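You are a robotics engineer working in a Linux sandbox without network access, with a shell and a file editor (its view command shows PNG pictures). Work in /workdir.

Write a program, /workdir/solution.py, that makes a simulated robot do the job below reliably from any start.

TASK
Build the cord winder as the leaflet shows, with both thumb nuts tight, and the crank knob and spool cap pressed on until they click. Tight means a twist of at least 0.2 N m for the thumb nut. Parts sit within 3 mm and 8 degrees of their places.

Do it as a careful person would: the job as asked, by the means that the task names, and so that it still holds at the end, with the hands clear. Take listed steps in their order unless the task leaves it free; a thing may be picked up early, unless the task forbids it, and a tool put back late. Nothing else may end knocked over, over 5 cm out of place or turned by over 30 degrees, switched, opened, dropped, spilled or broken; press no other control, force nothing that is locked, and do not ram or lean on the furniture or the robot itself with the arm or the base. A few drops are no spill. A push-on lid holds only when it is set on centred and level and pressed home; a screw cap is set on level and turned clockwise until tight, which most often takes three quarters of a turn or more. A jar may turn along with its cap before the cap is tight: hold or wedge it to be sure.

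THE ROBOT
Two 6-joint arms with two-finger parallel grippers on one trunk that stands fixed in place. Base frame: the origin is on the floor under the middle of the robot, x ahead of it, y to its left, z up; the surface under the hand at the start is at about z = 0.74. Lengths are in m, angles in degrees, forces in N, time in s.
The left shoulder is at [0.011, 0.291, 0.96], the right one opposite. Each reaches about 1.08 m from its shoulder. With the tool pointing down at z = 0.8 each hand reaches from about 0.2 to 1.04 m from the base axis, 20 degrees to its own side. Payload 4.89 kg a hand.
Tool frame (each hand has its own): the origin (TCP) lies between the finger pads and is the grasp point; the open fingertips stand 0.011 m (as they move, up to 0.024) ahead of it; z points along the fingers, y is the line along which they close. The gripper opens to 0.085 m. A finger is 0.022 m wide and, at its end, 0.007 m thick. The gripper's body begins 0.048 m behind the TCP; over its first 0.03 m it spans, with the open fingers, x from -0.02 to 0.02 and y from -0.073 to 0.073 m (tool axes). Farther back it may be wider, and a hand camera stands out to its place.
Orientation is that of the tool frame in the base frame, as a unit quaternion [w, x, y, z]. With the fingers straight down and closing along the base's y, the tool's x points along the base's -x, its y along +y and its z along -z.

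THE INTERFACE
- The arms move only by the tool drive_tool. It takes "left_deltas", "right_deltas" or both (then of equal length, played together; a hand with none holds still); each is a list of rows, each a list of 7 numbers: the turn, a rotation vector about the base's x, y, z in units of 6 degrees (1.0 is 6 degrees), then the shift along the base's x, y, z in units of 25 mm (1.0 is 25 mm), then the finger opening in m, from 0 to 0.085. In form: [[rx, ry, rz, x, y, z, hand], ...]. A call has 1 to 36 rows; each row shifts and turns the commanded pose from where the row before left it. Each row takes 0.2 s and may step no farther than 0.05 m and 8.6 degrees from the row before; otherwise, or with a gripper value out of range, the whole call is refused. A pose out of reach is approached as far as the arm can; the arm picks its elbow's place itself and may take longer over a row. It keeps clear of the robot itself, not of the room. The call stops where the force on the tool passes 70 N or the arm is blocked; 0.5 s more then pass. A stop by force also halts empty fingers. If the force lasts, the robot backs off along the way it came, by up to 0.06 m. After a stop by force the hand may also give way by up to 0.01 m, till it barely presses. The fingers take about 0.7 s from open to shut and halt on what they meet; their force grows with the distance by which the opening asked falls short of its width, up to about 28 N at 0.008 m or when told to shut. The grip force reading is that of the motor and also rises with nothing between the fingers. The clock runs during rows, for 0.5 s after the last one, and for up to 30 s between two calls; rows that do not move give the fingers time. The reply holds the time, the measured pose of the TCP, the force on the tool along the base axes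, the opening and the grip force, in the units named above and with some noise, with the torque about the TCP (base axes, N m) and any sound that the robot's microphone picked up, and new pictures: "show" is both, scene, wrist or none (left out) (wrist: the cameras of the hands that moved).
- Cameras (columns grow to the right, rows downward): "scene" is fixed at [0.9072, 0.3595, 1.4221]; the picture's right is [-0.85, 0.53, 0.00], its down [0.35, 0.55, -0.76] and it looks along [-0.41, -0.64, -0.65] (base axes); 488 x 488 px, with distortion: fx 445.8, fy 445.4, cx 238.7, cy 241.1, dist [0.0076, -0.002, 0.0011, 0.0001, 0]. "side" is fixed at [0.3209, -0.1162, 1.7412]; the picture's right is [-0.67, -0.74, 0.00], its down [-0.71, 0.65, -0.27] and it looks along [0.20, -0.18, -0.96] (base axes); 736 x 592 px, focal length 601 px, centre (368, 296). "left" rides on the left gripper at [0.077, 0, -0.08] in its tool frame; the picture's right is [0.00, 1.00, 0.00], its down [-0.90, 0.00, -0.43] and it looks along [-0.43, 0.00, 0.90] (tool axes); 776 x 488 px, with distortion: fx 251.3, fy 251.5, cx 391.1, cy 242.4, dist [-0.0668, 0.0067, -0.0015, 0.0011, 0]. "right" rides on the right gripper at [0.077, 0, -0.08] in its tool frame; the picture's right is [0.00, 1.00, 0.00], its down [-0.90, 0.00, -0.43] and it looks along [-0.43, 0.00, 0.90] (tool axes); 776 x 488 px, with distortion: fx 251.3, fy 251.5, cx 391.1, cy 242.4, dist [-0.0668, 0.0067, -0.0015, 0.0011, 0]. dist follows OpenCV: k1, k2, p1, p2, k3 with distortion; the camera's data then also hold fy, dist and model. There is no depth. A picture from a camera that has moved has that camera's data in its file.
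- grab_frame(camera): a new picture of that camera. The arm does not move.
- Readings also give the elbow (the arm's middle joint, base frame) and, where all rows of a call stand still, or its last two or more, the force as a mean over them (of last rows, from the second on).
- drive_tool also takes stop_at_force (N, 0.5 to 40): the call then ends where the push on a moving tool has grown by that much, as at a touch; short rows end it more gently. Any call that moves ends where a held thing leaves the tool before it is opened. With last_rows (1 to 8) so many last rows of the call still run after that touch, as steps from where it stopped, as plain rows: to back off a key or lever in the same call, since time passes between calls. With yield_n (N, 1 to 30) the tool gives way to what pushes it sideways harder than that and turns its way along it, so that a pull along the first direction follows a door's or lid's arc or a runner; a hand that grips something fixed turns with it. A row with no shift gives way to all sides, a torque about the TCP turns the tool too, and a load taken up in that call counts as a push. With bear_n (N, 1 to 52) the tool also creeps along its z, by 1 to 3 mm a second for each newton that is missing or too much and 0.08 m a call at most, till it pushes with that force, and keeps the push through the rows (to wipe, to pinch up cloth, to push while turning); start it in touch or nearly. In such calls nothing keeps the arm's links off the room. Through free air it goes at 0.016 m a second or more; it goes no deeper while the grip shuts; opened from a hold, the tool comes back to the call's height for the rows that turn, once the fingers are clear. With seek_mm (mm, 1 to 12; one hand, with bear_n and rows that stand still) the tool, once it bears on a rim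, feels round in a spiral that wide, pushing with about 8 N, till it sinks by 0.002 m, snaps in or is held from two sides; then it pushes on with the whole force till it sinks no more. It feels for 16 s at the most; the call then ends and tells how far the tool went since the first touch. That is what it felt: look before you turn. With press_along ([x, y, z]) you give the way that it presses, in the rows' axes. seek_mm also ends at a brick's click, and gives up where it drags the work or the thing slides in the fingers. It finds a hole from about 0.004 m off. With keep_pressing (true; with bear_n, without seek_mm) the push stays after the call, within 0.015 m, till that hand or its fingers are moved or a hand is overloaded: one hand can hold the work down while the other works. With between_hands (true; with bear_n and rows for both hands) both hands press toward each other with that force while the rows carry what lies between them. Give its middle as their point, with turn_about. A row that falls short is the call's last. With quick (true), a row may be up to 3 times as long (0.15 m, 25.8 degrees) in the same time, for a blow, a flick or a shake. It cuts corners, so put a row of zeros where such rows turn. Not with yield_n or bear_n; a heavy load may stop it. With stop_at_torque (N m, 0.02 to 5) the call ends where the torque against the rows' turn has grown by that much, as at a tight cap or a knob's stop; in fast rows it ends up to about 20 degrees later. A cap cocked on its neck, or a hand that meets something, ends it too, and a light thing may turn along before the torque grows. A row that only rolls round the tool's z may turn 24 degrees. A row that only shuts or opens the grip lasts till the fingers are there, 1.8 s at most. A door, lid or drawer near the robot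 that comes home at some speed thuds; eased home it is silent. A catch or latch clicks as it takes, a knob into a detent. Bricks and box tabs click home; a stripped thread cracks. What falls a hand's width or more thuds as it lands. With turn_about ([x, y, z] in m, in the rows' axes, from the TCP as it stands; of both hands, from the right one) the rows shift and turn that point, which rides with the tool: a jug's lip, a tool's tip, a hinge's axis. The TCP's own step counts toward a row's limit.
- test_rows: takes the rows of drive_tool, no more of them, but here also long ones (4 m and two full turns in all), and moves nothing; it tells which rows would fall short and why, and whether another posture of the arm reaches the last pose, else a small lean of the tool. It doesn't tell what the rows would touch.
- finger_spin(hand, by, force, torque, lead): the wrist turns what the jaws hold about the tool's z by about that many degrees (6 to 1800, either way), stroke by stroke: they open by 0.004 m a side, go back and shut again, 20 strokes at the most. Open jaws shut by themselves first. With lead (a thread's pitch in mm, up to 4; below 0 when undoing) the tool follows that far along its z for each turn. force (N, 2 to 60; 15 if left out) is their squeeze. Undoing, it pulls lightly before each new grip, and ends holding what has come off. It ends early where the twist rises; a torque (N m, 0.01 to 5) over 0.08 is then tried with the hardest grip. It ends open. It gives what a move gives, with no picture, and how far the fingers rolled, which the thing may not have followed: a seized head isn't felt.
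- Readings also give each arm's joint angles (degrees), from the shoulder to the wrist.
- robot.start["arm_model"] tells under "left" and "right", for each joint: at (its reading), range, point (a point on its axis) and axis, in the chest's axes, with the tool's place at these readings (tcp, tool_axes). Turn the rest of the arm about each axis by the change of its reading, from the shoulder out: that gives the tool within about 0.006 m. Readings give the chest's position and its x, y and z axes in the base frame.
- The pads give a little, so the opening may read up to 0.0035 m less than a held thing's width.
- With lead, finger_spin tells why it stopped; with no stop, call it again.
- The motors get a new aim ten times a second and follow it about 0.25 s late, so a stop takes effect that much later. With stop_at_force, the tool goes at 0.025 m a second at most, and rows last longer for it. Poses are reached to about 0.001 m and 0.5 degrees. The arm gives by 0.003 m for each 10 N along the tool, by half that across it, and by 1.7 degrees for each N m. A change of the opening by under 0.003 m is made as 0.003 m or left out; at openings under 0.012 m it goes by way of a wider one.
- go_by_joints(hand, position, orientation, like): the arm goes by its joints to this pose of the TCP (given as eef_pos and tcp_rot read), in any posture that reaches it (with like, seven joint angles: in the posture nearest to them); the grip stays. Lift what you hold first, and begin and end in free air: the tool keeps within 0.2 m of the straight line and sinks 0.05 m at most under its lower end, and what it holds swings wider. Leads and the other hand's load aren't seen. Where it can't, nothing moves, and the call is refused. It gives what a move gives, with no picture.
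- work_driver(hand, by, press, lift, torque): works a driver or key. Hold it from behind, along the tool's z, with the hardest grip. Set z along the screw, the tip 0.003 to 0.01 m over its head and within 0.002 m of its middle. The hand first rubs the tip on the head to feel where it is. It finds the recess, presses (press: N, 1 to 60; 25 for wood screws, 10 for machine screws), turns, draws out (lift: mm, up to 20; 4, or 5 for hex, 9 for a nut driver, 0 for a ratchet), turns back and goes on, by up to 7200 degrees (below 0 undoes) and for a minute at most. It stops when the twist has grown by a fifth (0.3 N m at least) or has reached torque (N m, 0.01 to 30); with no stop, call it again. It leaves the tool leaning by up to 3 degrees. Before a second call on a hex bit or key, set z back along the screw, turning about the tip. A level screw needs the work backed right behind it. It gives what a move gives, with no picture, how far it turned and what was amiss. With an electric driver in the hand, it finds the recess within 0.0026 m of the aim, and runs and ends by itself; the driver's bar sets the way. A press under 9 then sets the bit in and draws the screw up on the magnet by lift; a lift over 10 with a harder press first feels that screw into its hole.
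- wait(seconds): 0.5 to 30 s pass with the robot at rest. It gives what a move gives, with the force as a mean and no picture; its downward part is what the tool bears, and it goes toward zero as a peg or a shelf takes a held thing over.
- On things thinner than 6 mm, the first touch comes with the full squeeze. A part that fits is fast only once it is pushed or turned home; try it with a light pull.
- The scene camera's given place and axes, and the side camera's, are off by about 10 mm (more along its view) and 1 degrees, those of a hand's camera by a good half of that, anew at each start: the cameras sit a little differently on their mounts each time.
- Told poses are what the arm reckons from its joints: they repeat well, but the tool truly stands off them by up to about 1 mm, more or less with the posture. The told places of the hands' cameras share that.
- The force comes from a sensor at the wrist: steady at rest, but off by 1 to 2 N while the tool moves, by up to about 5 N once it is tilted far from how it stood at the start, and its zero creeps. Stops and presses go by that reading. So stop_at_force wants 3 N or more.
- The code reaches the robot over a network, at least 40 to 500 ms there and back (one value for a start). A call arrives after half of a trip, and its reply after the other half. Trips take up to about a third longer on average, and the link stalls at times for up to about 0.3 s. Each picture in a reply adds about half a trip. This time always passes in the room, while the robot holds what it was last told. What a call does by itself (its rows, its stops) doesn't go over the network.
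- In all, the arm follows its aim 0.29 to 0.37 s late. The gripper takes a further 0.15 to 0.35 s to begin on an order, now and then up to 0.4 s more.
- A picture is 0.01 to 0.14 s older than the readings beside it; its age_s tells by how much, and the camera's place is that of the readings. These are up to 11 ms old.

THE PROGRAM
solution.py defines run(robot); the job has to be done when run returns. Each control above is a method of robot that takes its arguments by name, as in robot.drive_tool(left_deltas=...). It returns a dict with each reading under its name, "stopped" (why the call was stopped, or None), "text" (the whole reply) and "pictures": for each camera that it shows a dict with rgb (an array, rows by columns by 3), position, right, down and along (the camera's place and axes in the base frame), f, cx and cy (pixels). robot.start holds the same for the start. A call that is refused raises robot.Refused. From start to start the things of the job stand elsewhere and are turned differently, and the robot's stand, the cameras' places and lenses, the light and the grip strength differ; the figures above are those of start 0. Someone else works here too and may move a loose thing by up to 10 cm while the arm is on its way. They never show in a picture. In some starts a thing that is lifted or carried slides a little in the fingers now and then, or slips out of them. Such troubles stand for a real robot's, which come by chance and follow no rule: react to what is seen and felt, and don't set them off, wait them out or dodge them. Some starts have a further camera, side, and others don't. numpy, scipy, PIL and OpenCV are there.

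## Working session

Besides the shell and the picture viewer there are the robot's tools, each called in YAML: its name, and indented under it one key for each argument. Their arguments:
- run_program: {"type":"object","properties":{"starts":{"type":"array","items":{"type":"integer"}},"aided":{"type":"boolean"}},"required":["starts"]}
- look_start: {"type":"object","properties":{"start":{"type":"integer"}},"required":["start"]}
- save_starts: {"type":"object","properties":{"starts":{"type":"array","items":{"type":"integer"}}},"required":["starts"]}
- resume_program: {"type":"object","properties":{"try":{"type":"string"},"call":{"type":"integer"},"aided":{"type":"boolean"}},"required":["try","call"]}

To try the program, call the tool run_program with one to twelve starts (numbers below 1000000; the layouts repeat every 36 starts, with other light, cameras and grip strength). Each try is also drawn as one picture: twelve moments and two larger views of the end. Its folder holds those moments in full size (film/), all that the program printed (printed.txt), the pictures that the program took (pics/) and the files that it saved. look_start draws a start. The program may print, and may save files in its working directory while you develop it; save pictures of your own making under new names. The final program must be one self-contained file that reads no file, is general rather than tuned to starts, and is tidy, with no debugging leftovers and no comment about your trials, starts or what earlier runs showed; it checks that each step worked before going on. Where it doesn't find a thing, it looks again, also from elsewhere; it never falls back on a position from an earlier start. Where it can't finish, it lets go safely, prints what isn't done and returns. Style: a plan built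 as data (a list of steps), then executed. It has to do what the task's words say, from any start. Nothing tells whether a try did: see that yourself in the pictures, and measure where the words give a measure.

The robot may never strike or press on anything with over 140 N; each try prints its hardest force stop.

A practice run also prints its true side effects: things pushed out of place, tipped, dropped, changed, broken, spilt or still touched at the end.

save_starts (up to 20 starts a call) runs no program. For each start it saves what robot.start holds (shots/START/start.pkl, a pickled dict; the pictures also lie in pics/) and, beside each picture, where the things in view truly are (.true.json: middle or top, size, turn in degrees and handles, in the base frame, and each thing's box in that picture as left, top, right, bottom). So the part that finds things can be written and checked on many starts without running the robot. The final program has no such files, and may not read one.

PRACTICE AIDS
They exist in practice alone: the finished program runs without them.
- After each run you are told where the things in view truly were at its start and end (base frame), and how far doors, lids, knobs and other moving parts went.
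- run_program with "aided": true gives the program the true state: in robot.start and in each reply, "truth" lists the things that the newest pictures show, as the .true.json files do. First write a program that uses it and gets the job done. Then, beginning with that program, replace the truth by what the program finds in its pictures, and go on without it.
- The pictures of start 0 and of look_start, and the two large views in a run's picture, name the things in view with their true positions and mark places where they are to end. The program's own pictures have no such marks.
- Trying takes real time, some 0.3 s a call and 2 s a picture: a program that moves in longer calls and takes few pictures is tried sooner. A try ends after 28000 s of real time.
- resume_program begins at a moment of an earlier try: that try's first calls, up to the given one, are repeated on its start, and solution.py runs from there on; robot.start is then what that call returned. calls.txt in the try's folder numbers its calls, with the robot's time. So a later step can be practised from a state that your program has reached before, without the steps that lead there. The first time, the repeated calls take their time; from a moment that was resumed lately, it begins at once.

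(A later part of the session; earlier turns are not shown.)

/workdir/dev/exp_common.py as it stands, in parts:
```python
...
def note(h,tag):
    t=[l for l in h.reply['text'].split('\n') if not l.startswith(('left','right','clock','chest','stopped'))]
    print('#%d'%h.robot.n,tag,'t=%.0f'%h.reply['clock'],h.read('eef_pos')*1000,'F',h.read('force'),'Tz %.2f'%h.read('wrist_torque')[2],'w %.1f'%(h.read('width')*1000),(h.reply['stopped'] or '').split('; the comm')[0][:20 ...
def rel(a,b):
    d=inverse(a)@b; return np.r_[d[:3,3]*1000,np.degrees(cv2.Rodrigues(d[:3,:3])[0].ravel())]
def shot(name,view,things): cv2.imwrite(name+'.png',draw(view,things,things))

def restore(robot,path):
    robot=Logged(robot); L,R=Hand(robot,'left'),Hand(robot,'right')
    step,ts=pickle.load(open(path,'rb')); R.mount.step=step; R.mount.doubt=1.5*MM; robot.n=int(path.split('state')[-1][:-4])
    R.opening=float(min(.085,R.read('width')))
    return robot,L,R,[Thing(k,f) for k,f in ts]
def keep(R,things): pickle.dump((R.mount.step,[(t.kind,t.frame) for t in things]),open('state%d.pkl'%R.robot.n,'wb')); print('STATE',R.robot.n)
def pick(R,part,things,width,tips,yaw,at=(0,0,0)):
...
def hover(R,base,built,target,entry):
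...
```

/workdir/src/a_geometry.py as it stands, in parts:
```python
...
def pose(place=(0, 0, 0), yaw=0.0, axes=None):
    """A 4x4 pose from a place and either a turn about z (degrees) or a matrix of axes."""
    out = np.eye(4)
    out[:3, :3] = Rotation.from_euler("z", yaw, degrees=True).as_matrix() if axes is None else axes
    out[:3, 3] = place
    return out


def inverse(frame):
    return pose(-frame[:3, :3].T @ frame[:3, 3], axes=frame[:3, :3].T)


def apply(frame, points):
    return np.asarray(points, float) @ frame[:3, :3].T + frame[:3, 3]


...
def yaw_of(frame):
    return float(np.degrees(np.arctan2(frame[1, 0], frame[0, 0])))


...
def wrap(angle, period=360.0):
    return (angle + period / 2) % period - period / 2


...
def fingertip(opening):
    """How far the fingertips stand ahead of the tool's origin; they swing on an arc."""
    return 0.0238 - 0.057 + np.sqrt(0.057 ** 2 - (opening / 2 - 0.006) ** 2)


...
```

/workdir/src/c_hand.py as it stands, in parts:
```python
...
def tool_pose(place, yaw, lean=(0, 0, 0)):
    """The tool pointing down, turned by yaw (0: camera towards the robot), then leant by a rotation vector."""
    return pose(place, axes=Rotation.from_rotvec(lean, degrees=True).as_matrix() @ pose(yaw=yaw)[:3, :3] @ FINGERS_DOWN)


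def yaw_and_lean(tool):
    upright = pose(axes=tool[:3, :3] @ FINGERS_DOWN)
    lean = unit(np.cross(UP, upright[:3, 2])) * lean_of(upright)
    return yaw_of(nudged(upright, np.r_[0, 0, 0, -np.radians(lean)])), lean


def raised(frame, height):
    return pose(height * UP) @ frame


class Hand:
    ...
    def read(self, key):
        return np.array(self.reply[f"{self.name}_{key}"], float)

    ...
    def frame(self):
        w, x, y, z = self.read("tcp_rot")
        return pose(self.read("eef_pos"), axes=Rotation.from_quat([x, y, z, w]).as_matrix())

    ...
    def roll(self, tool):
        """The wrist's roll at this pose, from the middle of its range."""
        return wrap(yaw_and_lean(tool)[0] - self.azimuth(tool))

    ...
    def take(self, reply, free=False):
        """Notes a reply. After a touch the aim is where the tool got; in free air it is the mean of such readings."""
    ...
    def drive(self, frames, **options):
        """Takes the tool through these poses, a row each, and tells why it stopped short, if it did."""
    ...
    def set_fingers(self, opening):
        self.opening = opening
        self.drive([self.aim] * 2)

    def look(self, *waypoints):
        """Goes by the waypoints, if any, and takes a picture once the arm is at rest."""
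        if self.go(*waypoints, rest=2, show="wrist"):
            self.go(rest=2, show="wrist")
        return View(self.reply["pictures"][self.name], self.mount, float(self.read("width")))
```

resume_program:
  try: "007_start0"
  call: 54
  aided: true

```text
start 0: the program ran to its end; ended at 478 s after 149 calls; force stops 0; side effects: none; picture: runs/009_start0/film.png
truly, at the start (base frame, m): winder base middle [0.784, -0.299, 0.764], turned -89.0 degrees; large gear middle [0.496, -0.023, 0.758], turned -17.0 degrees; idler gear middle [0.676, -0.016, 0.745], turned -44.0 degrees; spindle gear middle [0.81, -0.112, 0.778], turned 169.0 degrees; gear bridge middle [0.53, -0.341, 0.745], turned 47.0 degrees; crank middle [0.689, -0.465, 0.755], turned 19.0 degrees; empty spool middle [0.543, -0.602, 0.76], turned -107.0 degrees; cord guide middle [0.541, -0.473, 0.766], turned -20.0 degrees; thumb nut middle [0.583, -0.121, 0.747], turned 88.0 degrees; thumb nut middle [0.642, 0.078, 0.747], turned -177.0 degrees; crank knob middle [0.64, -0.239, 0.754], turned 179.0 degrees; spool cap middle [0.685, -0.258, 0.747], turned 8.0 degrees; blue lock plunger middle [0.625, 0.295, 0.756], turned -108.0 degrees; yellow lock plunger middle [0.705, 0.29, 0.756], turned -75.0 degrees; green lock plunger middle [0.605, 0.365, 0.756], turned -84.0 degrees; white lock plunger middle [0.685, 0.365, 0.756], turned -80.0 degrees
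truly, at the end (base frame, m): winder base middle [0.784, -0.299, 0.764], turned -89.0 degrees; large gear middle [0.783, -0.253, 0.774], turned 94.0 degrees; idler gear middle [0.785, -0.299, 0.76], turned -135.0 degrees; gear bridge middle [0.784, -0.282, 0.772], turned -89.0 degrees; crank middle [0.822, -0.242, 0.77], turned 81.0 degrees; empty spool middle [0.785, -0.331, 0.799], turned 152.0 degrees; cord guide middle [0.786, -0.414, 0.78], turned -88.0 degrees; thumb nut middle [0.786, -0.376, 0.784], turned -149.0 degrees; thumb nut middle [0.642, 0.078, 0.747], turned -177.0 degrees; crank knob middle [0.84, -0.178, 0.749], turned -164.0 degrees; spool cap middle [0.785, -0.332, 0.828], turned -76.0 degrees; leaflet middle [0.948, -0.263, 0.873], turned -91.0 degrees; red cord bobbin middle [1.0, -0.645, 0.76], turned -90.0 degrees; green lock plunger middle [0.605, 0.365, 0.756], turned -84.0 degrees; nest plate middle [0.578, 0.555, 0.747], turned -92.0 degrees; purple cord bobbin middle [0.96, -0.715, 0.76], turned 10.0 degrees
d [-0.1  0.1  0.   0.3  0.3 -0.4]
base [-0.   0.1  0.   0.   0.  -0.1]
err [-0.3 -0.3 -0.4 -0.2 -0.5  0.1]
#171 spool in t=407 [ 785.3 -331.5  801.5] F [-1.5 -0.3  1.1] Tz 0.01 w 45.2 stopped in row 22 (right hand): the force on the tool changed by as much as was asked 
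   depth [ 0.4 -0.1  1.1] yaw -0
#172 bear t=410 [ 785.4 -331.5  801.5] F [-2.9 -0.5  6. ] Tz 0.01 w 45.2  
   depth [0.4 0.  1.1] yaw -0
#173 open t=412 [ 785.3 -331.5  801.5] F [-1.   0.1  0.6] Tz 0.00 w 55.9  
base [0.8 0.2 0.  0.  0.  0.1]
seat [  -0.7    0.3    2.1    0.9   -0.5 -120.1]
STATE 174
#179 shut t=424 [ 685.7 -257.4  766.5] F [-0.7  0.  -0.3] Tz 0.02 w 23.6  
hold [-0.1 -0.2 26.6]
in hand [-0.2 -0.  -0.2 -0.   0.4  0. ]
base [ 0.4 -0.1  0.   0.   0.  -0. ]
err [-0.2  0.6  0.4 -0.1  0.1  0.2]
#183 spool cap in t=434 [ 785.9 -331.8  846.6] F [-2.   0.2 -0.6] Tz 0.01 w 23.6 stopped in row 8 (right hand): the force on the tool changed by as much as was asked heard: snap
   depth [-0.3  0.2  0.8] yaw -0
#184 bear t=437 [ 786.1 -331.9  846.5] F [-3.3 -0.1  5.8] Tz 0.01 w 23.6  
   depth [-0.2  0.4  0.7] yaw -0
#185 press 12 t=439 [ 786.3 -331.9  846.4] F [-4.3 -0.3 11.6] Tz 0.01 w 23.6  
   depth [-0.2  0.6  0.6] yaw -0
#186 press 18 t=441 [ 786.9 -331.7  846.1] F [-4.  -0.9 17.1] Tz 0.01 w 23.6  
   depth [-0.3  1.4  0.3] yaw -0
#187 press 24 t=443 [ 787.1 -332.2  844.1] F [-4.9 -0.8 21.8] Tz -0.01 w 23.6  
   depth [ 0.2  1.6 -1.7] yaw -0
#188 press 30 t=446 [ 787.  -331.7  843.1] F [-7.7 -1.7 29.8] Tz -0.01 w 23.6  
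   depth [-0.3  1.5 -2.7] yaw -0
#189 open t=448 [ 787.  -331.9  843.3] F [-1.  -0.3  0.6] Tz 0.00 w 33.7  
base [-0.3 -0.1  0.   0.   0.   0. ]
seat [-0.1 -0.1  0.9  0.1 -0.1  2.8]
STATE 190
#195 shut t=460 [ 540.9 -473.5  768.5] F [-1.   0.   0.7] Tz 0.01 w 24.0  
hold [-0.1 -0.4 28.7]
in hand [-0.  -0.8 -0.1 -1.3 -0.4 -1.3]
base [-0.7 -0.1  0.   0.   0.   0.2]
err [-0.4  0.1 -0.1  0.1 -0.   0.2]
#199 cord guide in t=469 [ 786.3 -414.3  795.1] F [-0.9 -1.1 -0.4] Tz -0.01 w 24.0 stopped in row 5 (right hand): the force on the tool changed by as much as was asked 
   depth [ 0.4 -1.  12.8] yaw 1
#200 bear t=472 [ 786.5 -414.2  788.6] F [-5.3 -1.3  2.4] Tz 0.00 w 24.0  
   depth [ 0.3 -0.9  6.3] yaw 1
#201 press 12 t=474 [ 786.4 -414.2  782.5] F [-7.6 -0.7 10.8] Tz 0.01 w 24.0  
   depth [ 0.4 -1.1  0.2] yaw 1
#202 open t=476 [ 786.2 -414.3  782.5] F [-0.7  0.  -0.5] Tz 0.02 w 34.3  
base [ 0.7  0.2  0.   0.   0.  -0.1]
seat [ 0.1  0.1 -0.1 -0.1 -1.1  0.6]
STATE 203
```

```bash
cd /workdir; cut -c1-200 runs/009_start0/printed.txt | head -90
```

```text
#59 shut t=142 [ 583.2 -120.1  765.8] F [-0.7 -0.1 -0.1] Tz -0.01 w 26.0  
hold [ 0.5 -0.2 26. ]
in hand [-0.2 -0.8 -0.  -3.   1.1 -0.2]
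base [ 0.5 -0.4  0.   0.   0.   0.2]
err [ 0.2 -0.7 -0.5 -0.   0.4 -0.2]
#63 in t=153 [ 785.6 -376.   810.3] F [-3.2  0.5 -1.8] Tz 0.00 w 26.0 stopped in row 5 (right hand): the force on the tool changed by as much as was asked 
   depth [-1.1  0.   7.3] yaw 235
#64 bear t=155 [ 785.4 -376.2  808.5] F [-1.7  0.8  0. ] Tz -0.01 w 26.0  
   depth [-0.9 -0.2  5.5] yaw 235
#65 first t=159 [ 785.9 -376.3  808.4] F [-2.9  3.8  4.4] Tz 0.04 w 26.0  
   depth [-0.6  0.7  5.4] yaw 125
#67 low t=162 [ 786.2 -378.3  801.3] F [-0.9  0.4  0.6] Tz 0.01 w 31.6  
#69 stroke 0 t=167 [ 784.4 -377.5  800.9] F [-3.7  2.7  0.7] Tz 0.02 w 25.7  
#72 stroke 1 t=175 [ 784.6 -377.4  801. ] F [-5.6  2.7  0.6] Tz 0.03 w 25.2  
#75 stroke 2 t=182 [ 784.3 -377.4  801.1] F [-3.5  2.9  0.7] Tz 0.03 w 25.7  
#78 stroke 3 t=190 [ 784.4 -377.6  801. ] F [-6.5  3.   0.7] Tz 0.03 w 25.7  
#81 stroke 4 t=198 [ 784.6 -377.4  801. ] F [-6.9  3.5  0.7] Tz 0.01 w 25.2  
#84 stroke 5 t=206 [ 784.6 -377.4  801.1] F [-6.3  3.1  1.4] Tz 0.03 w 25.7  
#87 stroke 6 t=213 [ 784.6 -377.6  801.1] F [-3.8  2.3  1. ] Tz 0.03 w 25.7  
#90 stroke 7 t=220 [ 784.6 -377.5  800.7] F [-4.3  2.3  0.3] Tz 0.02 w 24.8  
#93 stroke 8 t=227 [ 784.5 -377.4  801. ] F [-5.8  3.6  0.8] Tz 0.03 w 25.7  
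#96 stroke 9 t=234 [ 784.6 -377.3  800.9] F [-4.8  2.5  0.6] Tz 0.03 w 25.7  
#99 stroke 10 t=241 [ 784.8 -377.4  800.9] F [-4.1  2.6 -0.5] Tz 0.03 w 24.8  
#102 stroke 11 t=248 [ 784.6 -377.2  801. ] F [-3.9  2.2  1.1] Tz 0.01 w 25.7  
#105 stroke 12 t=257 [ 784.6 -377.4  801. ] F [-6.8  2.9  0.7] Tz 0.04 w 25.7  
#108 stroke 13 t=264 [ 784.5 -377.5  801.1] F [-4.2  2.6  1. ] Tz 0.02 w 25.2  
#111 stroke 14 t=271 [ 784.7 -377.4  801.2] F [-4.8  2.   0.3] Tz 0.03 w 25.7  
#114 stroke 15 t=279 [ 784.4 -377.3  801.3] F [-6.   3.4  1.2] Tz 0.02 w 25.7  
#117 stroke 16 t=286 [ 784.7 -377.4  801.2] F [-3.9  2.4  1.5] Tz 0.04 w 25.2  
#120 stroke 17 t=293 [ 784.5 -377.6  801.2] F [-5.   2.   1.5] Tz 0.02 w 25.7  
#123 stroke 18 t=300 [ 785.4 -378.7  801.2] F [-1.4 -2.3  1.3] Tz -0.03 w 25.2 stopped in row 4 (right hand): the torque grew by the amount asked 
   depth [-0.6  0.7  5.4] yaw 172
#126 regrip t=305 [ 785.9 -376.8  802.5] F [1.9 1.2 0.7] Tz -0.02 w 25.7  
#127 tight t=308 [ 785.8 -377.   802.3] F [ 1.  -1.1  0.4] Tz 0.13 w 25.7  
   depth [-0.6  0.7  5.4] yaw 190
#128 rest t=309 [ 785.8 -376.9  802.3] F [ 1.7 -1.5  0.6] Tz 0.05 w 25.7  
#129 tight t=314 [ 785.6 -377.1  802.1] F [-1.5 -0.9  0.2] Tz 0.14 w 25.2  
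   depth [-0.6  0.7  5.4] yaw 170
#130 rest t=315 [ 785.6 -377.1  802.1] F [-0.9 -1.2  0.5] Tz 0.09 w 25.2  
#131 tight t=318 [ 785.6 -377.1  802.2] F [-2.5  0.2 -0.3] Tz -0.08 w 25.2 stopped in row 5 (right hand): the torque grew by the amount asked 
   depth [-0.6  0.7  5.4] yaw 163
#132 rest t=319 [ 785.6 -377.   802.2] F [ 0.7 -0.7 -0.4] Tz -0.08 w 25.2  
base [-1.2  1.3  0.   0.   0.  -0.3]
   depth [ 0.   0.  -1.1] yaw 163
STATE 134
#139 shut t=334 [ 674.1 -471.3  765.7] F [-0.1  0.3  0.4] Tz 0.01 w 24.0  
hold [-0.1 -0.2 25.8]
in hand [ 0.   0.1  0.   0.7 -0.1  0.1]
base [ 0.3 -0.8  0.   0.   0.   0. ]
err [-0.3  0.  -0.3 -0.3 -0.  -0.4]
#143 crank in t=343 [ 784.1 -251.8  804.5] F [-0.9 -0.6  0.5] Tz 0.01 w 24.0 stopped in row 9 (right hand): the force on the tool changed by as much as was asked 
   depth [0.  0.5 1.3] yaw 119
#144 bear t=346 [ 784.2 -251.8  804.5] F [-2.7 -0.8  5.7] Tz 0.01 w 24.0  
   depth [0.  0.6 1.3] yaw 119
#145 open t=348 [ 784.2 -251.8  804.5] F [-0.9 -0.6 -0.5] Tz 0.01 w 34.0  
base [0.  0.1 0.  0.  0.  0.1]
seat [  0.5   0.5   2.   -0.9   1.9 119.9]
STATE 146
#151 shut t=359 [ 640.5 -239.4  769.7] F [-1.4 -0.1  0.9] Tz 0.01 w 18.9  
hold [ 0.7 -0.2 29.9]
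in hand [-0.4 -0.1 -0.1 -0.   1.  -0.1]
base [-0.5 -0.4  0.   0.   0.  -0. ]
err [ 0.2  0.1 -0.  -0.1  0.1  0. ]
#155 crank knob in t=368 [ 815.6 -233.   834. ] F [-0.1  0.9  1. ] Tz 0.00 w 18.9 stopped in row 6 (right hand): the force on the tool changed by as much as was asked 
   depth [ 0.1  1.1 12.4] yaw 120
#156 bear t=370 [ 816.  -232.7  833. ] F [2.6 0.9 5. ] Tz 0.00 w 18.9  
   depth [-0.2  1.6 11.4] yaw 120
#157 press 12 t=372 [ 817.3 -232.7  831.4] F [ 4.9  0.2 10.9] Tz 0.01 w 18.9  
   depth [-0.2  3.1  9.8] yaw 120
#158 press 18 t=374 [ 818.5 -233.2  826.9] F [ 6.  -2.2 13.8] Tz 0.01 w 18.9  
   depth [0.4 4.4 5.3] yaw 120
#159 press 24 t=376 [ 818.1 -233.4  809.9] F [ 4.7 -2.2 18.4] Tz 0.07 w 18.9  
   depth [  0.6   3.9 -11.7] yaw 120
#160 press 30 t=378 [ 821.3 -233.5  806.7] F [10.9 -0.6 27.3] Tz 0.10 w 18.9  
   depth [  0.8   7.4 -14.9] yaw 120
#161 open t=381 [ 821.3 -233.1  807.2] F [-0.3  0.1  0.6] Tz 0.01 w 28.7  
base [0.1 0.5 0.  0.  0.  0.1]
seat [  0.1   0.1   2.9  -0.7  -0.3 -54.6]
STATE 162
#167 shut t=394 [ 543.2 -601.2  762.8] F [-0.9 -0.1  0.6] Tz 0.03 w 45.2  
hold [ 0.6 -0.2 23. ]
in hand [-0.1  0.1  0.   0.3  0.3 -0.4]
base [-0.   0.1  0.   0.   0.  -0.1]
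err [-0.3 -0.3 -0.4 -0.2 -0.5  0.1]
#171 spool in t=407 [ 785.3 -331.5  801.5] F [-1.5 -0.3  1.1] Tz 0.01 w 45.2 stopped in row 22 (right hand): the force on the tool changed by as much as was asked 
   depth [ 0.4 -0.1  1.1] yaw -0
#172 bear t=410 [ 785.4 -331.5  801.5] F [-2.9 -0.5  6. ] Tz 0.01 w 45.2  
   depth [0.4 0.  1.1] yaw -0
#173 open t=412 [ 785.3 -331.5  801.5] F [-1.   0.1  0.6] Tz 0.00 w 55.9  
base [0.8 0.2 0.  0.  0.  0.1]
```

View /workdir/runs/009_start0/film.png

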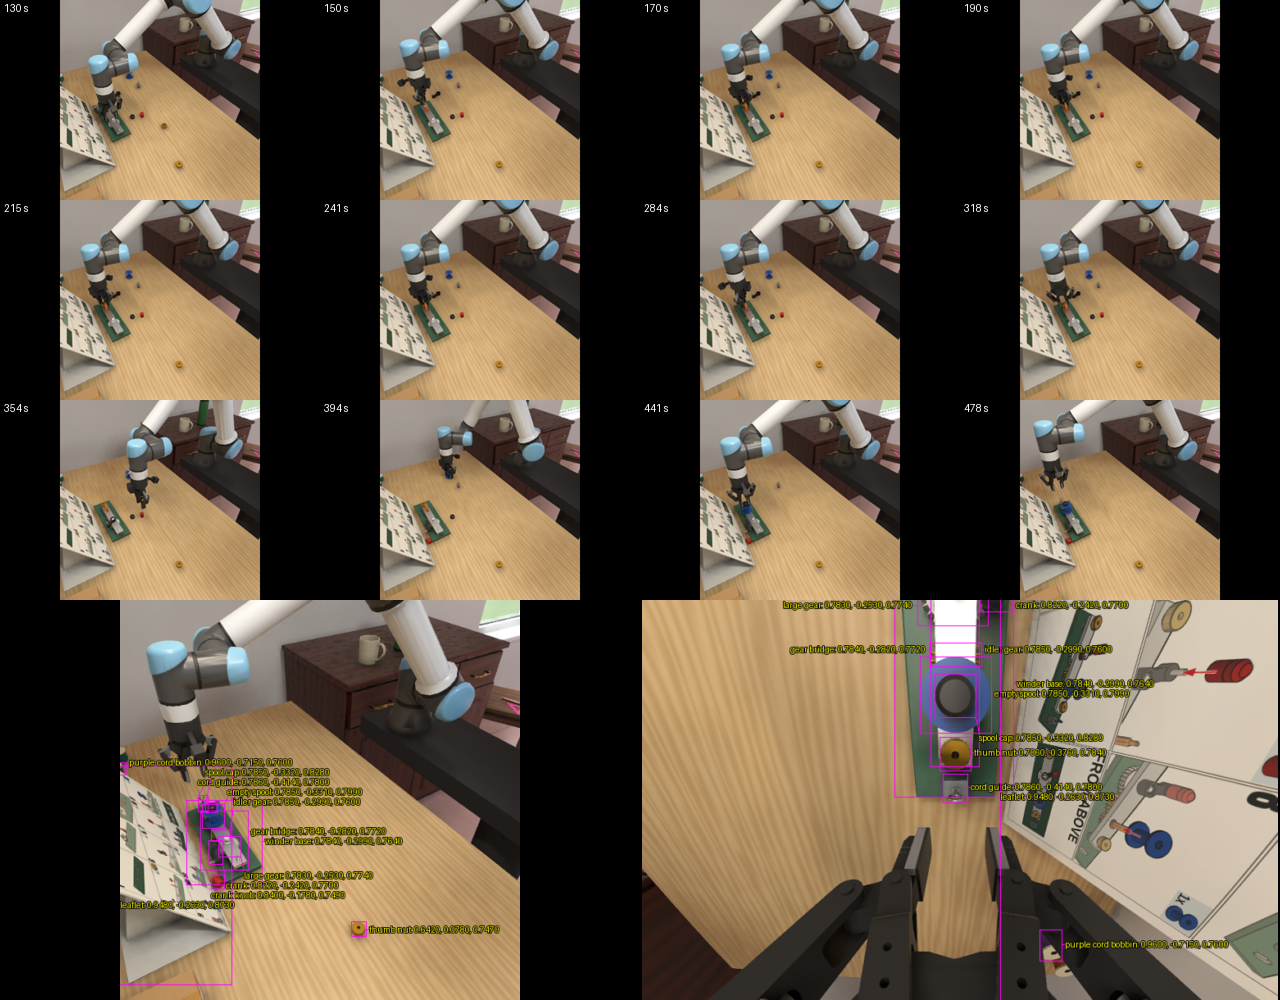

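```bash
cd /workdir/runs/009_start0; python -c "
import cv2,numpy as np
ims=[cv2.imread(n+'.png')[150:750,400:1150] for n in ('crank_hover','crank_after','crank knob_hover','crank knob_after')]
cv2.imwrite('/tmp/a.png',np.vstack([np.hstack(ims[:2]),np.hstack(ims[2:])]))"
```

```text
(no output)
```

View /tmp/a.png

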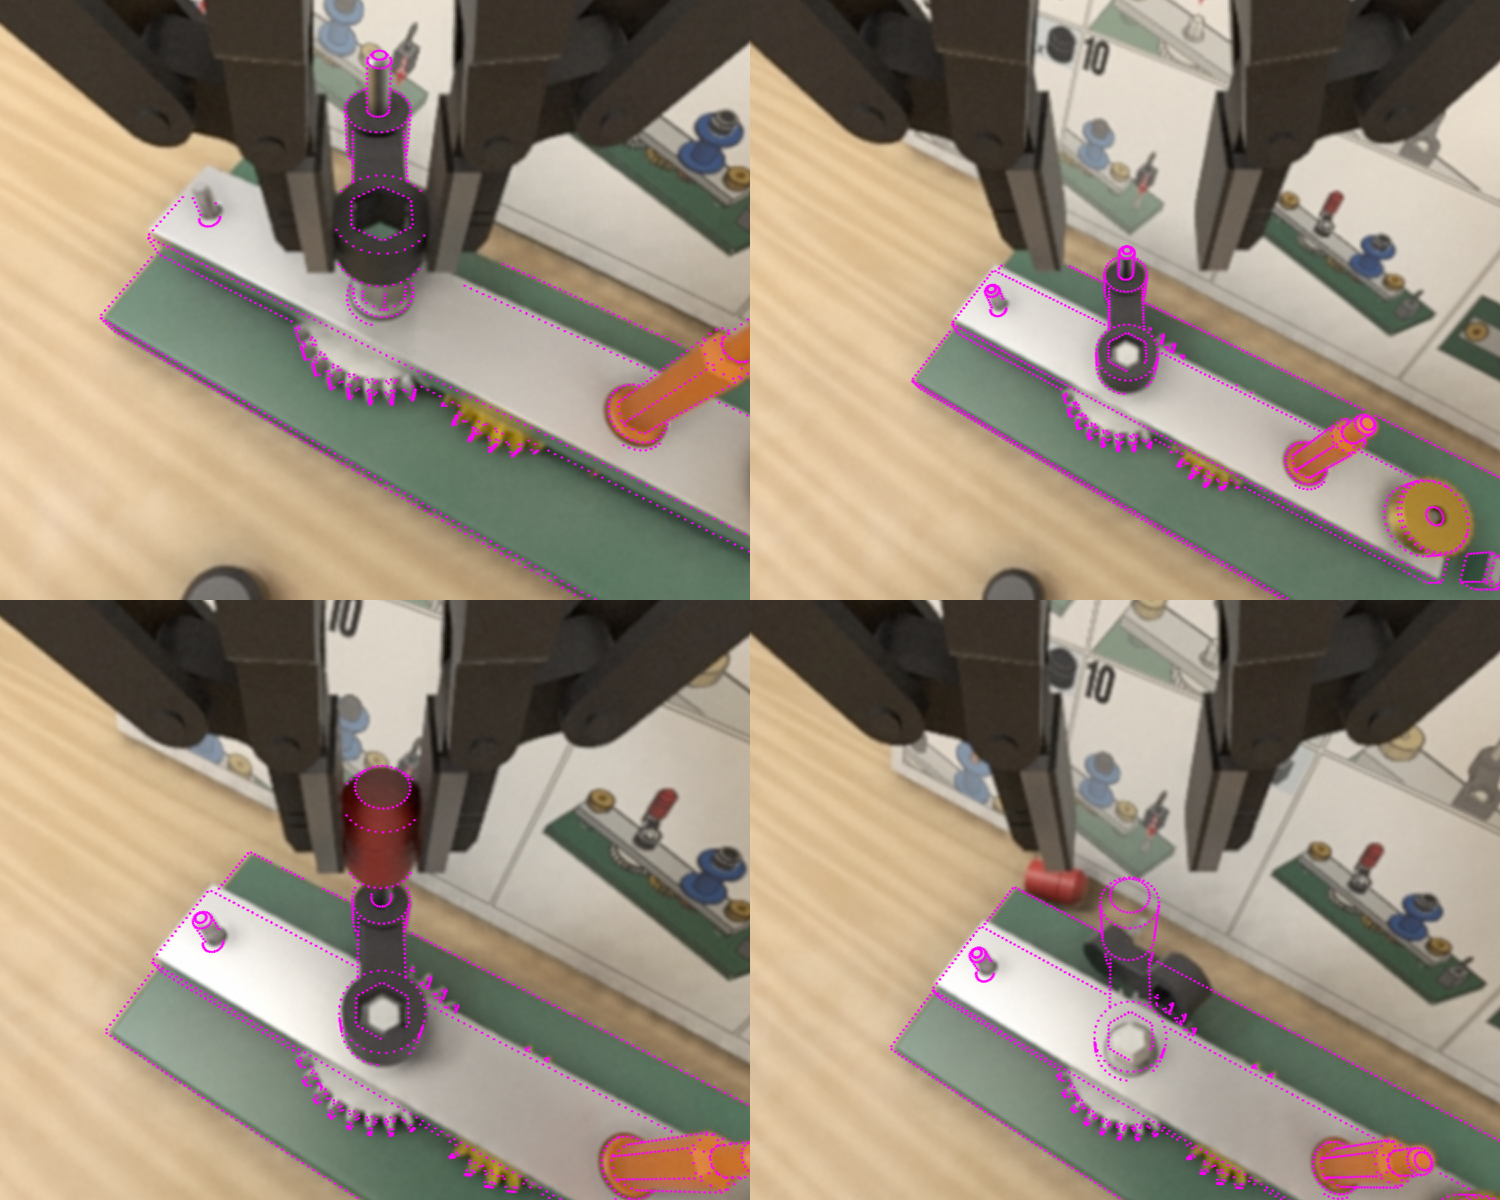

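```bash
cd /workdir
cat > dev/exp4.py <<'EOF'
exec(open('/workdir/dev/exp_common.py').read())
def run(robot):
    robot,L,R,things=restore(robot,'/workdir/runs/009_start0/state134.pkl'); get=lambda k:[t for t in things if t.kind==k][0]
    base=get('base'); by=yaw_of(base.frame); axis=apply(base.frame,np.array((77,0,37))*MM)
    R.opening=0.034
    for k in range(3):
        low=tool_pose(axis+UP*(2.5*MM+fingertip(0.0254)),by+180+50); R.go(low); R.go(low); note(R,'low')
        R.take(robot.finger_spin(hand='right',by=90,force=15,torque=0.35,lead=1.0)); note(R,'spin'); print('yaw %.0f'%(yaw_and_lean(R.frame)[0]-by))
        R.opening=float(R.read('width'))
EOF
cp dev/exp4.py solution.py
```

```text
(no output)
```

resume_program:
  try: "009_start0"
  call: 121

```text
start 0: the program ran to its end; ended at 343 s after 9 calls; force stops 0; side effects: none; picture: runs/010_start0/film.png
truly, at the start (base frame, m): winder base middle [0.784, -0.299, 0.764], turned -89.0 degrees; large gear middle [0.496, -0.023, 0.758], turned -17.0 degrees; idler gear middle [0.676, -0.016, 0.745], turned -44.0 degrees; spindle gear middle [0.81, -0.112, 0.778], turned 169.0 degrees; gear bridge middle [0.53, -0.341, 0.745], turned 47.0 degrees; crank middle [0.689, -0.465, 0.755], turned 19.0 degrees; empty spool middle [0.543, -0.602, 0.76], turned -107.0 degrees; cord guide middle [0.541, -0.473, 0.766], turned -20.0 degrees; thumb nut middle [0.583, -0.121, 0.747], turned 88.0 degrees; thumb nut middle [0.642, 0.078, 0.747], turned -177.0 degrees; crank knob middle [0.64, -0.239, 0.754], turned 179.0 degrees; spool cap middle [0.685, -0.258, 0.747], turned 8.0 degrees; blue lock plunger middle [0.625, 0.295, 0.756], turned -108.0 degrees; yellow lock plunger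 middle [0.705, 0.29, 0.756], turned -75.0 degrees; green lock plunger middle [0.605, 0.365, 0.756], turned -84.0 degrees; white lock plunger middle [0.685, 0.365, 0.756], turned -80.0 degrees
truly, at the end (base frame, m): winder base middle [0.784, -0.299, 0.764], turned -89.0 degrees; large gear middle [0.784, -0.252, 0.774], turned 91.0 degrees; idler gear middle [0.784, -0.299, 0.76], turned -134.0 degrees; spindle gear middle [0.785, -0.332, 0.793], turned 92.0 degrees; gear bridge middle [0.784, -0.282, 0.772], turned -89.0 degrees; crank middle [0.689, -0.465, 0.755], turned 19.0 degrees; empty spool middle [0.543, -0.602, 0.76], turned -107.0 degrees; cord guide middle [0.541, -0.473, 0.766], turned -20.0 degrees; thumb nut middle [0.785, -0.376, 0.784], turned -152.0 degrees; thumb nut middle [0.642, 0.078, 0.747], turned -177.0 degrees; crank knob middle [0.64, -0.239, 0.754], turned 179.0 degrees; spool cap middle [0.685, -0.258, 0.747], turned 8.0 degrees; leaflet middle [0.948, -0.263, 0.873], turned -91.0 degrees; green lock plunger middle [0.605, 0.365, 0.756], turned -84.0 degrees; nest plate middle [0.578, 0.555, 0.747], turned -92.0 degrees; red cord bobbin middle [1.0, -0.645, 0.76], turned -90.0 degrees
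#136 low t=300 [ 787.3 -376.7  802.3] F [-0.5  0.2 -0.2] Tz -0.01 w 35.2  
#137 spin t=309 [ 785.3 -377.5  802.7] F [-0.3 -0.6  0.1] Tz 0.00 w 38.1  fingers rolled: 90.0 | strokes: 2
yaw 140
#139 low t=314 [ 786.1 -375.9  802.7] F [-0.3 -0.6  0.1] Tz 0.00 w 38.1  
#140 spin t=327 [ 785.5 -376.6  802. ] F [-0.4  0.1 -0.3] Tz 0.00 w 38.4 the twist at the wrist rose to the torque asked for fingers rolled: 0.0 | strokes: 2
yaw 220
#142 low t=329 [ 786.3 -375.7  802.6] F [-0.9  0.6  0.2] Tz 0.00 w 38.4  
#143 spin t=343 [ 785.6 -376.7  801.9] F [-0.9 -0.3 -0.4] Tz 0.01 w 38.4 the twist at the wrist rose to the torque asked for fingers rolled: 7.0 | strokes: 2
yaw 218
```

```bash
cd /workdir; cat > dev/exp5.py <<'EOF'
exec(open('/workdir/dev/exp_common.py').read())
def run(robot):
    robot,L,R,things=restore(robot,'/workdir/runs/009_start0/state134.pkl'); get=lambda k:[t for t in things if t.kind==k][0]
    base=get('base'); by=yaw_of(base.frame); axis=apply(base.frame,np.array((77,0,37))*MM)
    R.opening=0.036
    for tq in (0.05,0.1,0.2,0.3,0.4,0.4,0.5,0.7,1.0,1.5,-0.1,-0.2,-0.3,-0.5):
        low=tool_pose(axis+UP*(2.5*MM+fingertip(0.0254)),by+180+50*np.sign(tq)); R.look(low)
        print([(t['name'],t['yaw']) for t in R.reply['truth'] if t['name'] in('winder base','thumb nut') and t['centre'][2]>.76])
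        R.take(robot.finger_spin(hand='right',by=(90 if tq<.11 else 45)*np.sign(tq),force=15,torque=abs(tq),lead=1.0*np.sign(tq))); note(R,'spin %.2f'%tq); print('yaw %.0f'%(yaw_and_lean(R.frame)[0]-by))
        R.opening=float(R.read('width'))
EOF
cp dev/exp5.py solution.py
```

```text
(no output)
```

resume_program:
  try: "009_start0"
  call: 121
  aided: true

```text
start 0: the program ran to its end; ended at 477 s after 28 calls; force stops 0; side effects: none; picture: runs/011_start0/film.png
truly, at the start (base frame, m): winder base middle [0.784, -0.299, 0.764], turned -89.0 degrees; large gear middle [0.496, -0.023, 0.758], turned -17.0 degrees; idler gear middle [0.676, -0.016, 0.745], turned -44.0 degrees; spindle gear middle [0.81, -0.112, 0.778], turned 169.0 degrees; gear bridge middle [0.53, -0.341, 0.745], turned 47.0 degrees; crank middle [0.689, -0.465, 0.755], turned 19.0 degrees; empty spool middle [0.543, -0.602, 0.76], turned -107.0 degrees; cord guide middle [0.541, -0.473, 0.766], turned -20.0 degrees; thumb nut middle [0.583, -0.121, 0.747], turned 88.0 degrees; thumb nut middle [0.642, 0.078, 0.747], turned -177.0 degrees; crank knob middle [0.64, -0.239, 0.754], turned 179.0 degrees; spool cap middle [0.685, -0.258, 0.747], turned 8.0 degrees; blue lock plunger middle [0.625, 0.295, 0.756], turned -108.0 degrees; yellow lock plunger middle [0.705, 0.29, 0.756], turned -75.0 degrees; green lock plunger middle [0.605, 0.365, 0.756], turned -84.0 degrees; white lock plunger middle [0.685, 0.365, 0.756], turned -80.0 degrees
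truly, at the end (base frame, m): winder base middle [0.784, -0.299, 0.764], turned -89.0 degrees; large gear middle [0.783, -0.252, 0.774], turned 91.0 degrees; idler gear middle [0.784, -0.299, 0.76], turned -134.0 degrees; spindle gear middle [0.784, -0.332, 0.793], turned 92.0 degrees; gear bridge middle [0.784, -0.282, 0.772], turned -89.0 degrees; crank middle [0.689, -0.465, 0.755], turned 19.0 degrees; empty spool middle [0.543, -0.602, 0.76], turned -107.0 degrees; cord guide middle [0.541, -0.473, 0.766], turned -20.0 degrees; thumb nut middle [0.785, -0.376, 0.785], turned -63.0 degrees; thumb nut middle [0.642, 0.078, 0.747], turned -177.0 degrees; crank knob middle [0.64, -0.239, 0.754], turned 179.0 degrees; spool cap middle [0.685, -0.258, 0.747], turned 8.0 degrees; leaflet middle [0.948, -0.263, 0.873], turned -91.0 degrees; green lock plunger middle [0.605, 0.365, 0.756], turned -84.0 degrees; nest plate middle [0.578, 0.555, 0.747], turned -92.0 degrees; red cord bobbin middle [1.0, -0.645, 0.76], turned -90.0 degrees
e', -89.0), ('thumb nut', -119.0)]
#138 spin 0.10 t=331 [ 786.  -376.9  803.2] F [-0.7  0.7  0.6] Tz -0.03 w 38.4 the twist at the wrist rose to the torque asked for fingers rolled: 1.0 | strokes: 2
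yaw 219
[('winder base', -89.0), ('thumb nut', -129.0)]
#140 spin 0.20 t=346 [ 785.7 -376.6  803.4] F [-0.2 -0.7  0.1] Tz -0.02 w 38.8 the twist at the wrist rose to the torque asked for fingers rolled: 0.0 | strokes: 2
yaw 217
[('winder base', -89.0), ('thumb nut', -139.0)]
#142 spin 0.30 t=361 [ 785.7 -376.6  803.3] F [-0.6  0.6  1. ] Tz -0.03 w 38.4 the twist at the wrist rose to the torque asked for fingers rolled: 0.0 | strokes: 2
yaw 222
[('winder base', -89.0), ('thumb nut', -150.0)]
#144 spin 0.40 t=370 [ 785.5 -376.4  803.6] F [-0.8 -0.3  0.7] Tz -0.02 w 38.8  fingers rolled: 45.0 | strokes: 1
yaw 185
[('winder base', -89.0), ('thumb nut', -152.0)]
#146 spin 0.40 t=381 [ 785.6 -376.4  803.2] F [-0.8  0.3 -0.1] Tz -0.01 w 38.4  fingers rolled: 45.0 | strokes: 1
yaw 185
[('winder base', -89.0), ('thumb nut', -152.0)]
#148 spin 0.50 t=391 [ 785.9 -376.4  802.9] F [-1.   0.   0.4] Tz 0.00 w 38.4  fingers rolled: 45.0 | strokes: 1
yaw 185
[('winder base', -89.0), ('thumb nut', -153.0)]
#150 spin 0.70 t=401 [ 785.6 -376.7  803. ] F [-0.9  0.2 -0.8] Tz -0.01 w 38.4  fingers rolled: 45.0 | strokes: 1
yaw 185
[('winder base', -89.0), ('thumb nut', -154.0)]
#152 spin 1.00 t=411 [ 785.2 -375.6  803.2] F [-1.   0.3  0.3] Tz 0.01 w 39.3  fingers rolled: 45.0 | strokes: 1
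yaw 185
[('winder base', -89.0), ('thumb nut', -154.0)]
#154 spin 1.50 t=420 [ 785.5 -377.   803.2] F [-0.8  0.3 -0.6] Tz -0.01 w 39.3  fingers rolled: 45.0 | strokes: 1
yaw 185
[('winder base', -89.0), ('thumb nut', -155.0)]
#156 spin -0.10 t=437 [ 785.9 -376.1  803. ] F [-1.   0.4 -0.2] Tz 0.00 w 38.4 the twist at the wrist rose to the torque asked for fingers rolled: 0.0 | strokes: 2
yaw 130
[('winder base', -89.0), ('thumb nut', -153.0)]
#158 spin -0.20 t=452 [ 786.3 -375.5  802.5] F [-0.9 -0.4  0.3] Tz -0.02 w 38.4 the twist at the wrist rose to the torque asked for fingers rolled: 0.0 | strokes: 2
yaw 132
[('winder base', -89.0), ('thumb nut', -150.0)]
#160 spin -0.30 t=466 [ 786.2 -375.2  802.5] F [-0.5  0.2  0.1] Tz -0.02 w 38.4 the twist at the wrist rose to the torque asked for fingers rolled: -5.0 | strokes: 2
yaw 140
[('winder base', -89.0), ('thumb nut', -143.0)]
#162 spin -0.50 t=477 [ 784.  -375.2  803.1] F [-0.8  0.   0.2] Tz -0.01 w 39.3  fingers rolled: -90.0 | strokes: 2
yaw 220
```

```bash
cd /workdir; cut -c1-220 runs/011_start0/printed.txt | sed 's/\[ 78.*Tz/ Tz/' | head -24
```

```text
[('winder base', -89.0), ('thumb nut', -61.0)]
#136 spin 0.05 t=315  Tz -0.01 w 38.8 the twist at the wrist rose to the torque asked for fingers rolled: 40.0 | strokes: 2
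yaw 211
[('winder base', -89.0), ('thumb nut', -119.0)]
#138 spin 0.10 t=331  Tz -0.03 w 38.4 the twist at the wrist rose to the torque asked for fingers rolled: 1.0 | strokes: 2
yaw 219
[('winder base', -89.0), ('thumb nut', -129.0)]
#140 spin 0.20 t=346  Tz -0.02 w 38.8 the twist at the wrist rose to the torque asked for fingers rolled: 0.0 | strokes: 2
yaw 217
[('winder base', -89.0), ('thumb nut', -139.0)]
#142 spin 0.30 t=361  Tz -0.03 w 38.4 the twist at the wrist rose to the torque asked for fingers rolled: 0.0 | strokes: 2
yaw 222
[('winder base', -89.0), ('thumb nut', -150.0)]
#144 spin 0.40 t=370  Tz -0.02 w 38.8  fingers rolled: 45.0 | strokes: 1
yaw 185
[('winder base', -89.0), ('thumb nut', -152.0)]
#146 spin 0.40 t=381  Tz -0.01 w 38.4  fingers rolled: 45.0 | strokes: 1
yaw 185
[('winder base', -89.0), ('thumb nut', -152.0)]
#148 spin 0.50 t=391  Tz 0.00 w 38.4  fingers rolled: 45.0 | strokes: 1
yaw 185
[('winder base', -89.0), ('thumb nut', -153.0)]
#150 spin 0.70 t=401  Tz -0.01 w 38.4  fingers rolled: 45.0 | strokes: 1
yaw 185
```

```bash
cd /workdir
cat > dev/exp6.py <<'EOF'
exec(open('/workdir/dev/exp_common.py').read())
def run(robot):
    robot,L,R,things=restore(robot,'/workdir/runs/007_start0/state54.pkl'); get=lambda k:[t for t in things if t.kind==k][0]
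    base=get('base'); built=[get(k) for k in ('base','large gear','idler gear','spindle gear','bridge')]; by=yaw_of(base.frame)
    d=lambda:print('   depth',rel(base.frame@pose(seat),part.frame)[:3],'yaw %.0f'%(yaw_and_lean(R.frame)[0]-by))
    for kind,seat,syaw,sym,width,tips,entry,press in (('crank',(-47,0,38.7),180,360,23.8,2,13.5,(12,16)),('crank knob',(-83,0,52.8),0,360,18.6,7,16,(8,10,13,16,20))):
        part=get(kind); seat=np.array(seat)*MM
        yaw={'crank':wrap(yaw_of(part.frame),180)}.get(kind,0)
        pick(R,part,things,width,tips,yaw)
        def target():
            opts=[base.frame@pose(seat,syaw+k*sym)@inverse(R.hold) for k in range(int(360/sym))]
            t=min(opts,key=lambda t:abs(wrap(yaw_and_lean(t)[0]-by,180))+0.01*abs(R.roll(t)))
            if 'knob' in kind:
                t=tool_pose((0,0,0),by+180); t[:3,3]=apply(base.frame,seat)-t[:3,:3]@R.hold[:3,3]
            return t
        T=hover(R,base,built,target,entry)
        R.go(raised(T,-4*MM),stride=0.002,stop_at_force=3); note(R,kind+' in'); d()
        R.go(rest=8,bear_n=5); note(R,'bear'); d()
        for f in press:
            R.go(rest=6,bear_n=f); note(R,'press %d'%f); d()
        if 'knob' in kind:
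            R.go(raised(R.aim,0.0)); v=R.look(); shot('pressed',v,built+[part]); keep(R,things)
            axis=apply(base.frame,(-.047,0,0))
            R.drive([pose(axis)@pose(yaw=-a)@pose(-axis)@R.aim for a in np.linspace(4,60,15)],stop_at_force=10); note(R,'turned')
        R.load=None; R.set_fingers((width+10)*MM); note(R,'open')
        up=R.aim.copy(); up[2,3]=0.87
        v=R.look(up); built.append(part); shot(kind+'_after',v,built)
        keep(R,things)
EOF
cp dev/exp6.py solution.py
```

```text
(no output)
```

resume_program:
  try: "007_start0"
  call: 54
  aided: true

```text
start 0: the program ran to its end; ended at 205 s after 34 calls; force stops 0; side effects: none; picture: runs/012_start0/film.png
truly, at the start (base frame, m): winder base middle [0.784, -0.299, 0.764], turned -89.0 degrees; large gear middle [0.496, -0.023, 0.758], turned -17.0 degrees; idler gear middle [0.676, -0.016, 0.745], turned -44.0 degrees; spindle gear middle [0.81, -0.112, 0.778], turned 169.0 degrees; gear bridge middle [0.53, -0.341, 0.745], turned 47.0 degrees; crank middle [0.689, -0.465, 0.755], turned 19.0 degrees; empty spool middle [0.543, -0.602, 0.76], turned -107.0 degrees; cord guide middle [0.541, -0.473, 0.766], turned -20.0 degrees; thumb nut middle [0.583, -0.121, 0.747], turned 88.0 degrees; thumb nut middle [0.642, 0.078, 0.747], turned -177.0 degrees; crank knob middle [0.64, -0.239, 0.754], turned 179.0 degrees; spool cap middle [0.685, -0.258, 0.747], turned 8.0 degrees; blue lock plunger middle [0.625, 0.295, 0.756], turned -108.0 degrees; yellow lock plunger middle [0.705, 0.29, 0.756], turned -75.0 degrees; green lock plunger middle [0.605, 0.365, 0.756], turned -84.0 degrees; white lock plunger middle [0.685, 0.365, 0.756], turned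 -80.0 degrees
truly, at the end (base frame, m): winder base middle [0.784, -0.299, 0.764], turned -89.0 degrees; large gear middle [0.783, -0.252, 0.774], turned 75.0 degrees; idler gear middle [0.784, -0.299, 0.76], turned -116.0 degrees; spindle gear middle [0.785, -0.331, 0.793], turned 68.0 degrees; gear bridge middle [0.784, -0.282, 0.772], turned -89.0 degrees; crank middle [0.789, -0.236, 0.794], turned 73.0 degrees; empty spool middle [0.543, -0.602, 0.76], turned -107.0 degrees; cord guide middle [0.541, -0.473, 0.766], turned -20.0 degrees; thumb nut middle [0.583, -0.121, 0.747], turned 88.0 degrees; thumb nut middle [0.642, 0.078, 0.747], turned -177.0 degrees; crank knob middle [0.795, -0.217, 0.807], turned -113.0 degrees; spool cap middle [0.685, -0.258, 0.747], turned 8.0 degrees; leaflet middle [0.948, -0.263, 0.873], turned -91.0 degrees; green lock plunger middle [0.605, 0.365, 0.756], turned -84.0 degrees; nest plate middle [0.578, 0.555, 0.747], turned -92.0 degrees; plunger carton middle [0.995, 0.075, 0.782], turned -93.0 degrees
#59 shut t=143 [ 674.3 -470.7  765.5] F [-0.6  0.3  0.7] Tz 0.01 w 24.0  
hold [ 0.6 -0.2 25.6]
in hand [ 0.1  0.  -0.1  0.1 -0.3  0.1]
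base [0.7 0.4 0.  0.  0.  0. ]
err [-0.4 -0.   0.1  0.3 -0.4  0.1]
#63 crank in t=153 [ 784.1 -251.7  804.4] F [-0.5 -0.3  1.1] Tz 0.01 w 24.0 stopped in row 11 (right hand): the force on the tool changed by as much as was asked 
   depth [-0.8  0.3 -0.1] yaw 179
#64 bear t=155 [ 784.2 -251.7  804.4] F [-1.1 -0.3  4.8] Tz 0.01 w 24.0  
   depth [-0.8  0.4 -0.1] yaw 179
#65 press 12 t=158 [ 784.4 -251.7  804.4] F [-3.4 -0.6 12.8] Tz 0.01 w 24.0  
   depth [-0.8  0.5 -0.1] yaw 179
#66 press 16 t=160 [ 784.5 -251.6  804.3] F [-4.6 -1.1 16.6] Tz 0.01 w 24.0  
   depth [-0.8  0.6 -0.2] yaw 179
#67 open t=162 [ 784.4 -251.7  804.3] F [-0.4 -0.2  0.6] Tz 0.01 w 34.0  
STATE 68
#73 shut t=174 [ 640.8 -239.2  770.5] F [-0.7 -0.6 -0.3] Tz 0.00 w 18.9  
hold [ 0.8 -0.3 30.5]
in hand [-0.6 -0.  -0.1 -0.1  1.1  0.1]
base [-0.  -0.1  0.   0.   0.   0. ]
err [-0.2  0.  -0.1 -0.1  0.2 -0. ]
#77 crank knob in t=184 [ 783.4 -216.5  837.7] F [-1.1 -0.1  1.3] Tz -0.01 w 18.9 stopped in row 5 (right hand): the force on the tool changed by as much as was asked 
   depth [-0.2  0.  14.2] yaw 180
#78 bear t=186 [ 783.7 -216.4  837.6] F [-1.   0.3  4.7] Tz -0.01 w 18.9  
   depth [-0.2  0.4 14.1] yaw 180
#79 press 8 t=188 [ 784.3 -216.3  837.6] F [-1.8  0.1  8.6] Tz 0.00 w 18.9  
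   depth [-0.3  1.  14.1] yaw 180
#80 press 10 t=190 [ 783.9 -216.6  837.6] F [-1.1  0.4  9.9] Tz 0.00 w 18.9  
   depth [-0.1  0.7 14.1] yaw 180
#81 press 13 t=192 [ 784.5 -216.4  837.6] F [-1.5  1.4 13.5] Tz 0.00 w 18.9  
   depth [-0.3  1.3 14.1] yaw 180
#82 press 16 t=194 [ 784.5 -216.4  837.5] F [-1.6  1.3 15.7] Tz -0.01 w 18.9  
   depth [-0.3  1.3 14. ] yaw 180
#83 press 20 t=196 [ 784.7 -216.5  836.7] F [-1.1  0.1 19.4] Tz -0.01 w 18.9  
   depth [-0.2  1.6 13.2] yaw 180
STATE 85
#86 turned t=201 [ 794.9 -217.9  830.2] F [0.1 0.  1.5] Tz 0.00 w 18.9 stopped in row 7 (right hand): the force on the tool changed by as much as was asked 
#87 open t=203 [ 794.8 -217.8  829.5] F [-0.7 -0.7  0.5] Tz 0.00 w 28.7  
STATE 88
```

```bash
cd /workdir/runs/012_start0; python -c "
import cv2,numpy as np
ims=[cv2.imread(n+'.png')[150:750,400:1150] for n in ('crank_after','crank knob_hover','pressed','crank knob_after')]
cv2.imwrite('/tmp/a.png',np.vstack([np.hstack(ims[:2]),np.hstack(ims[2:])]))"
```

```text
(no output)
```

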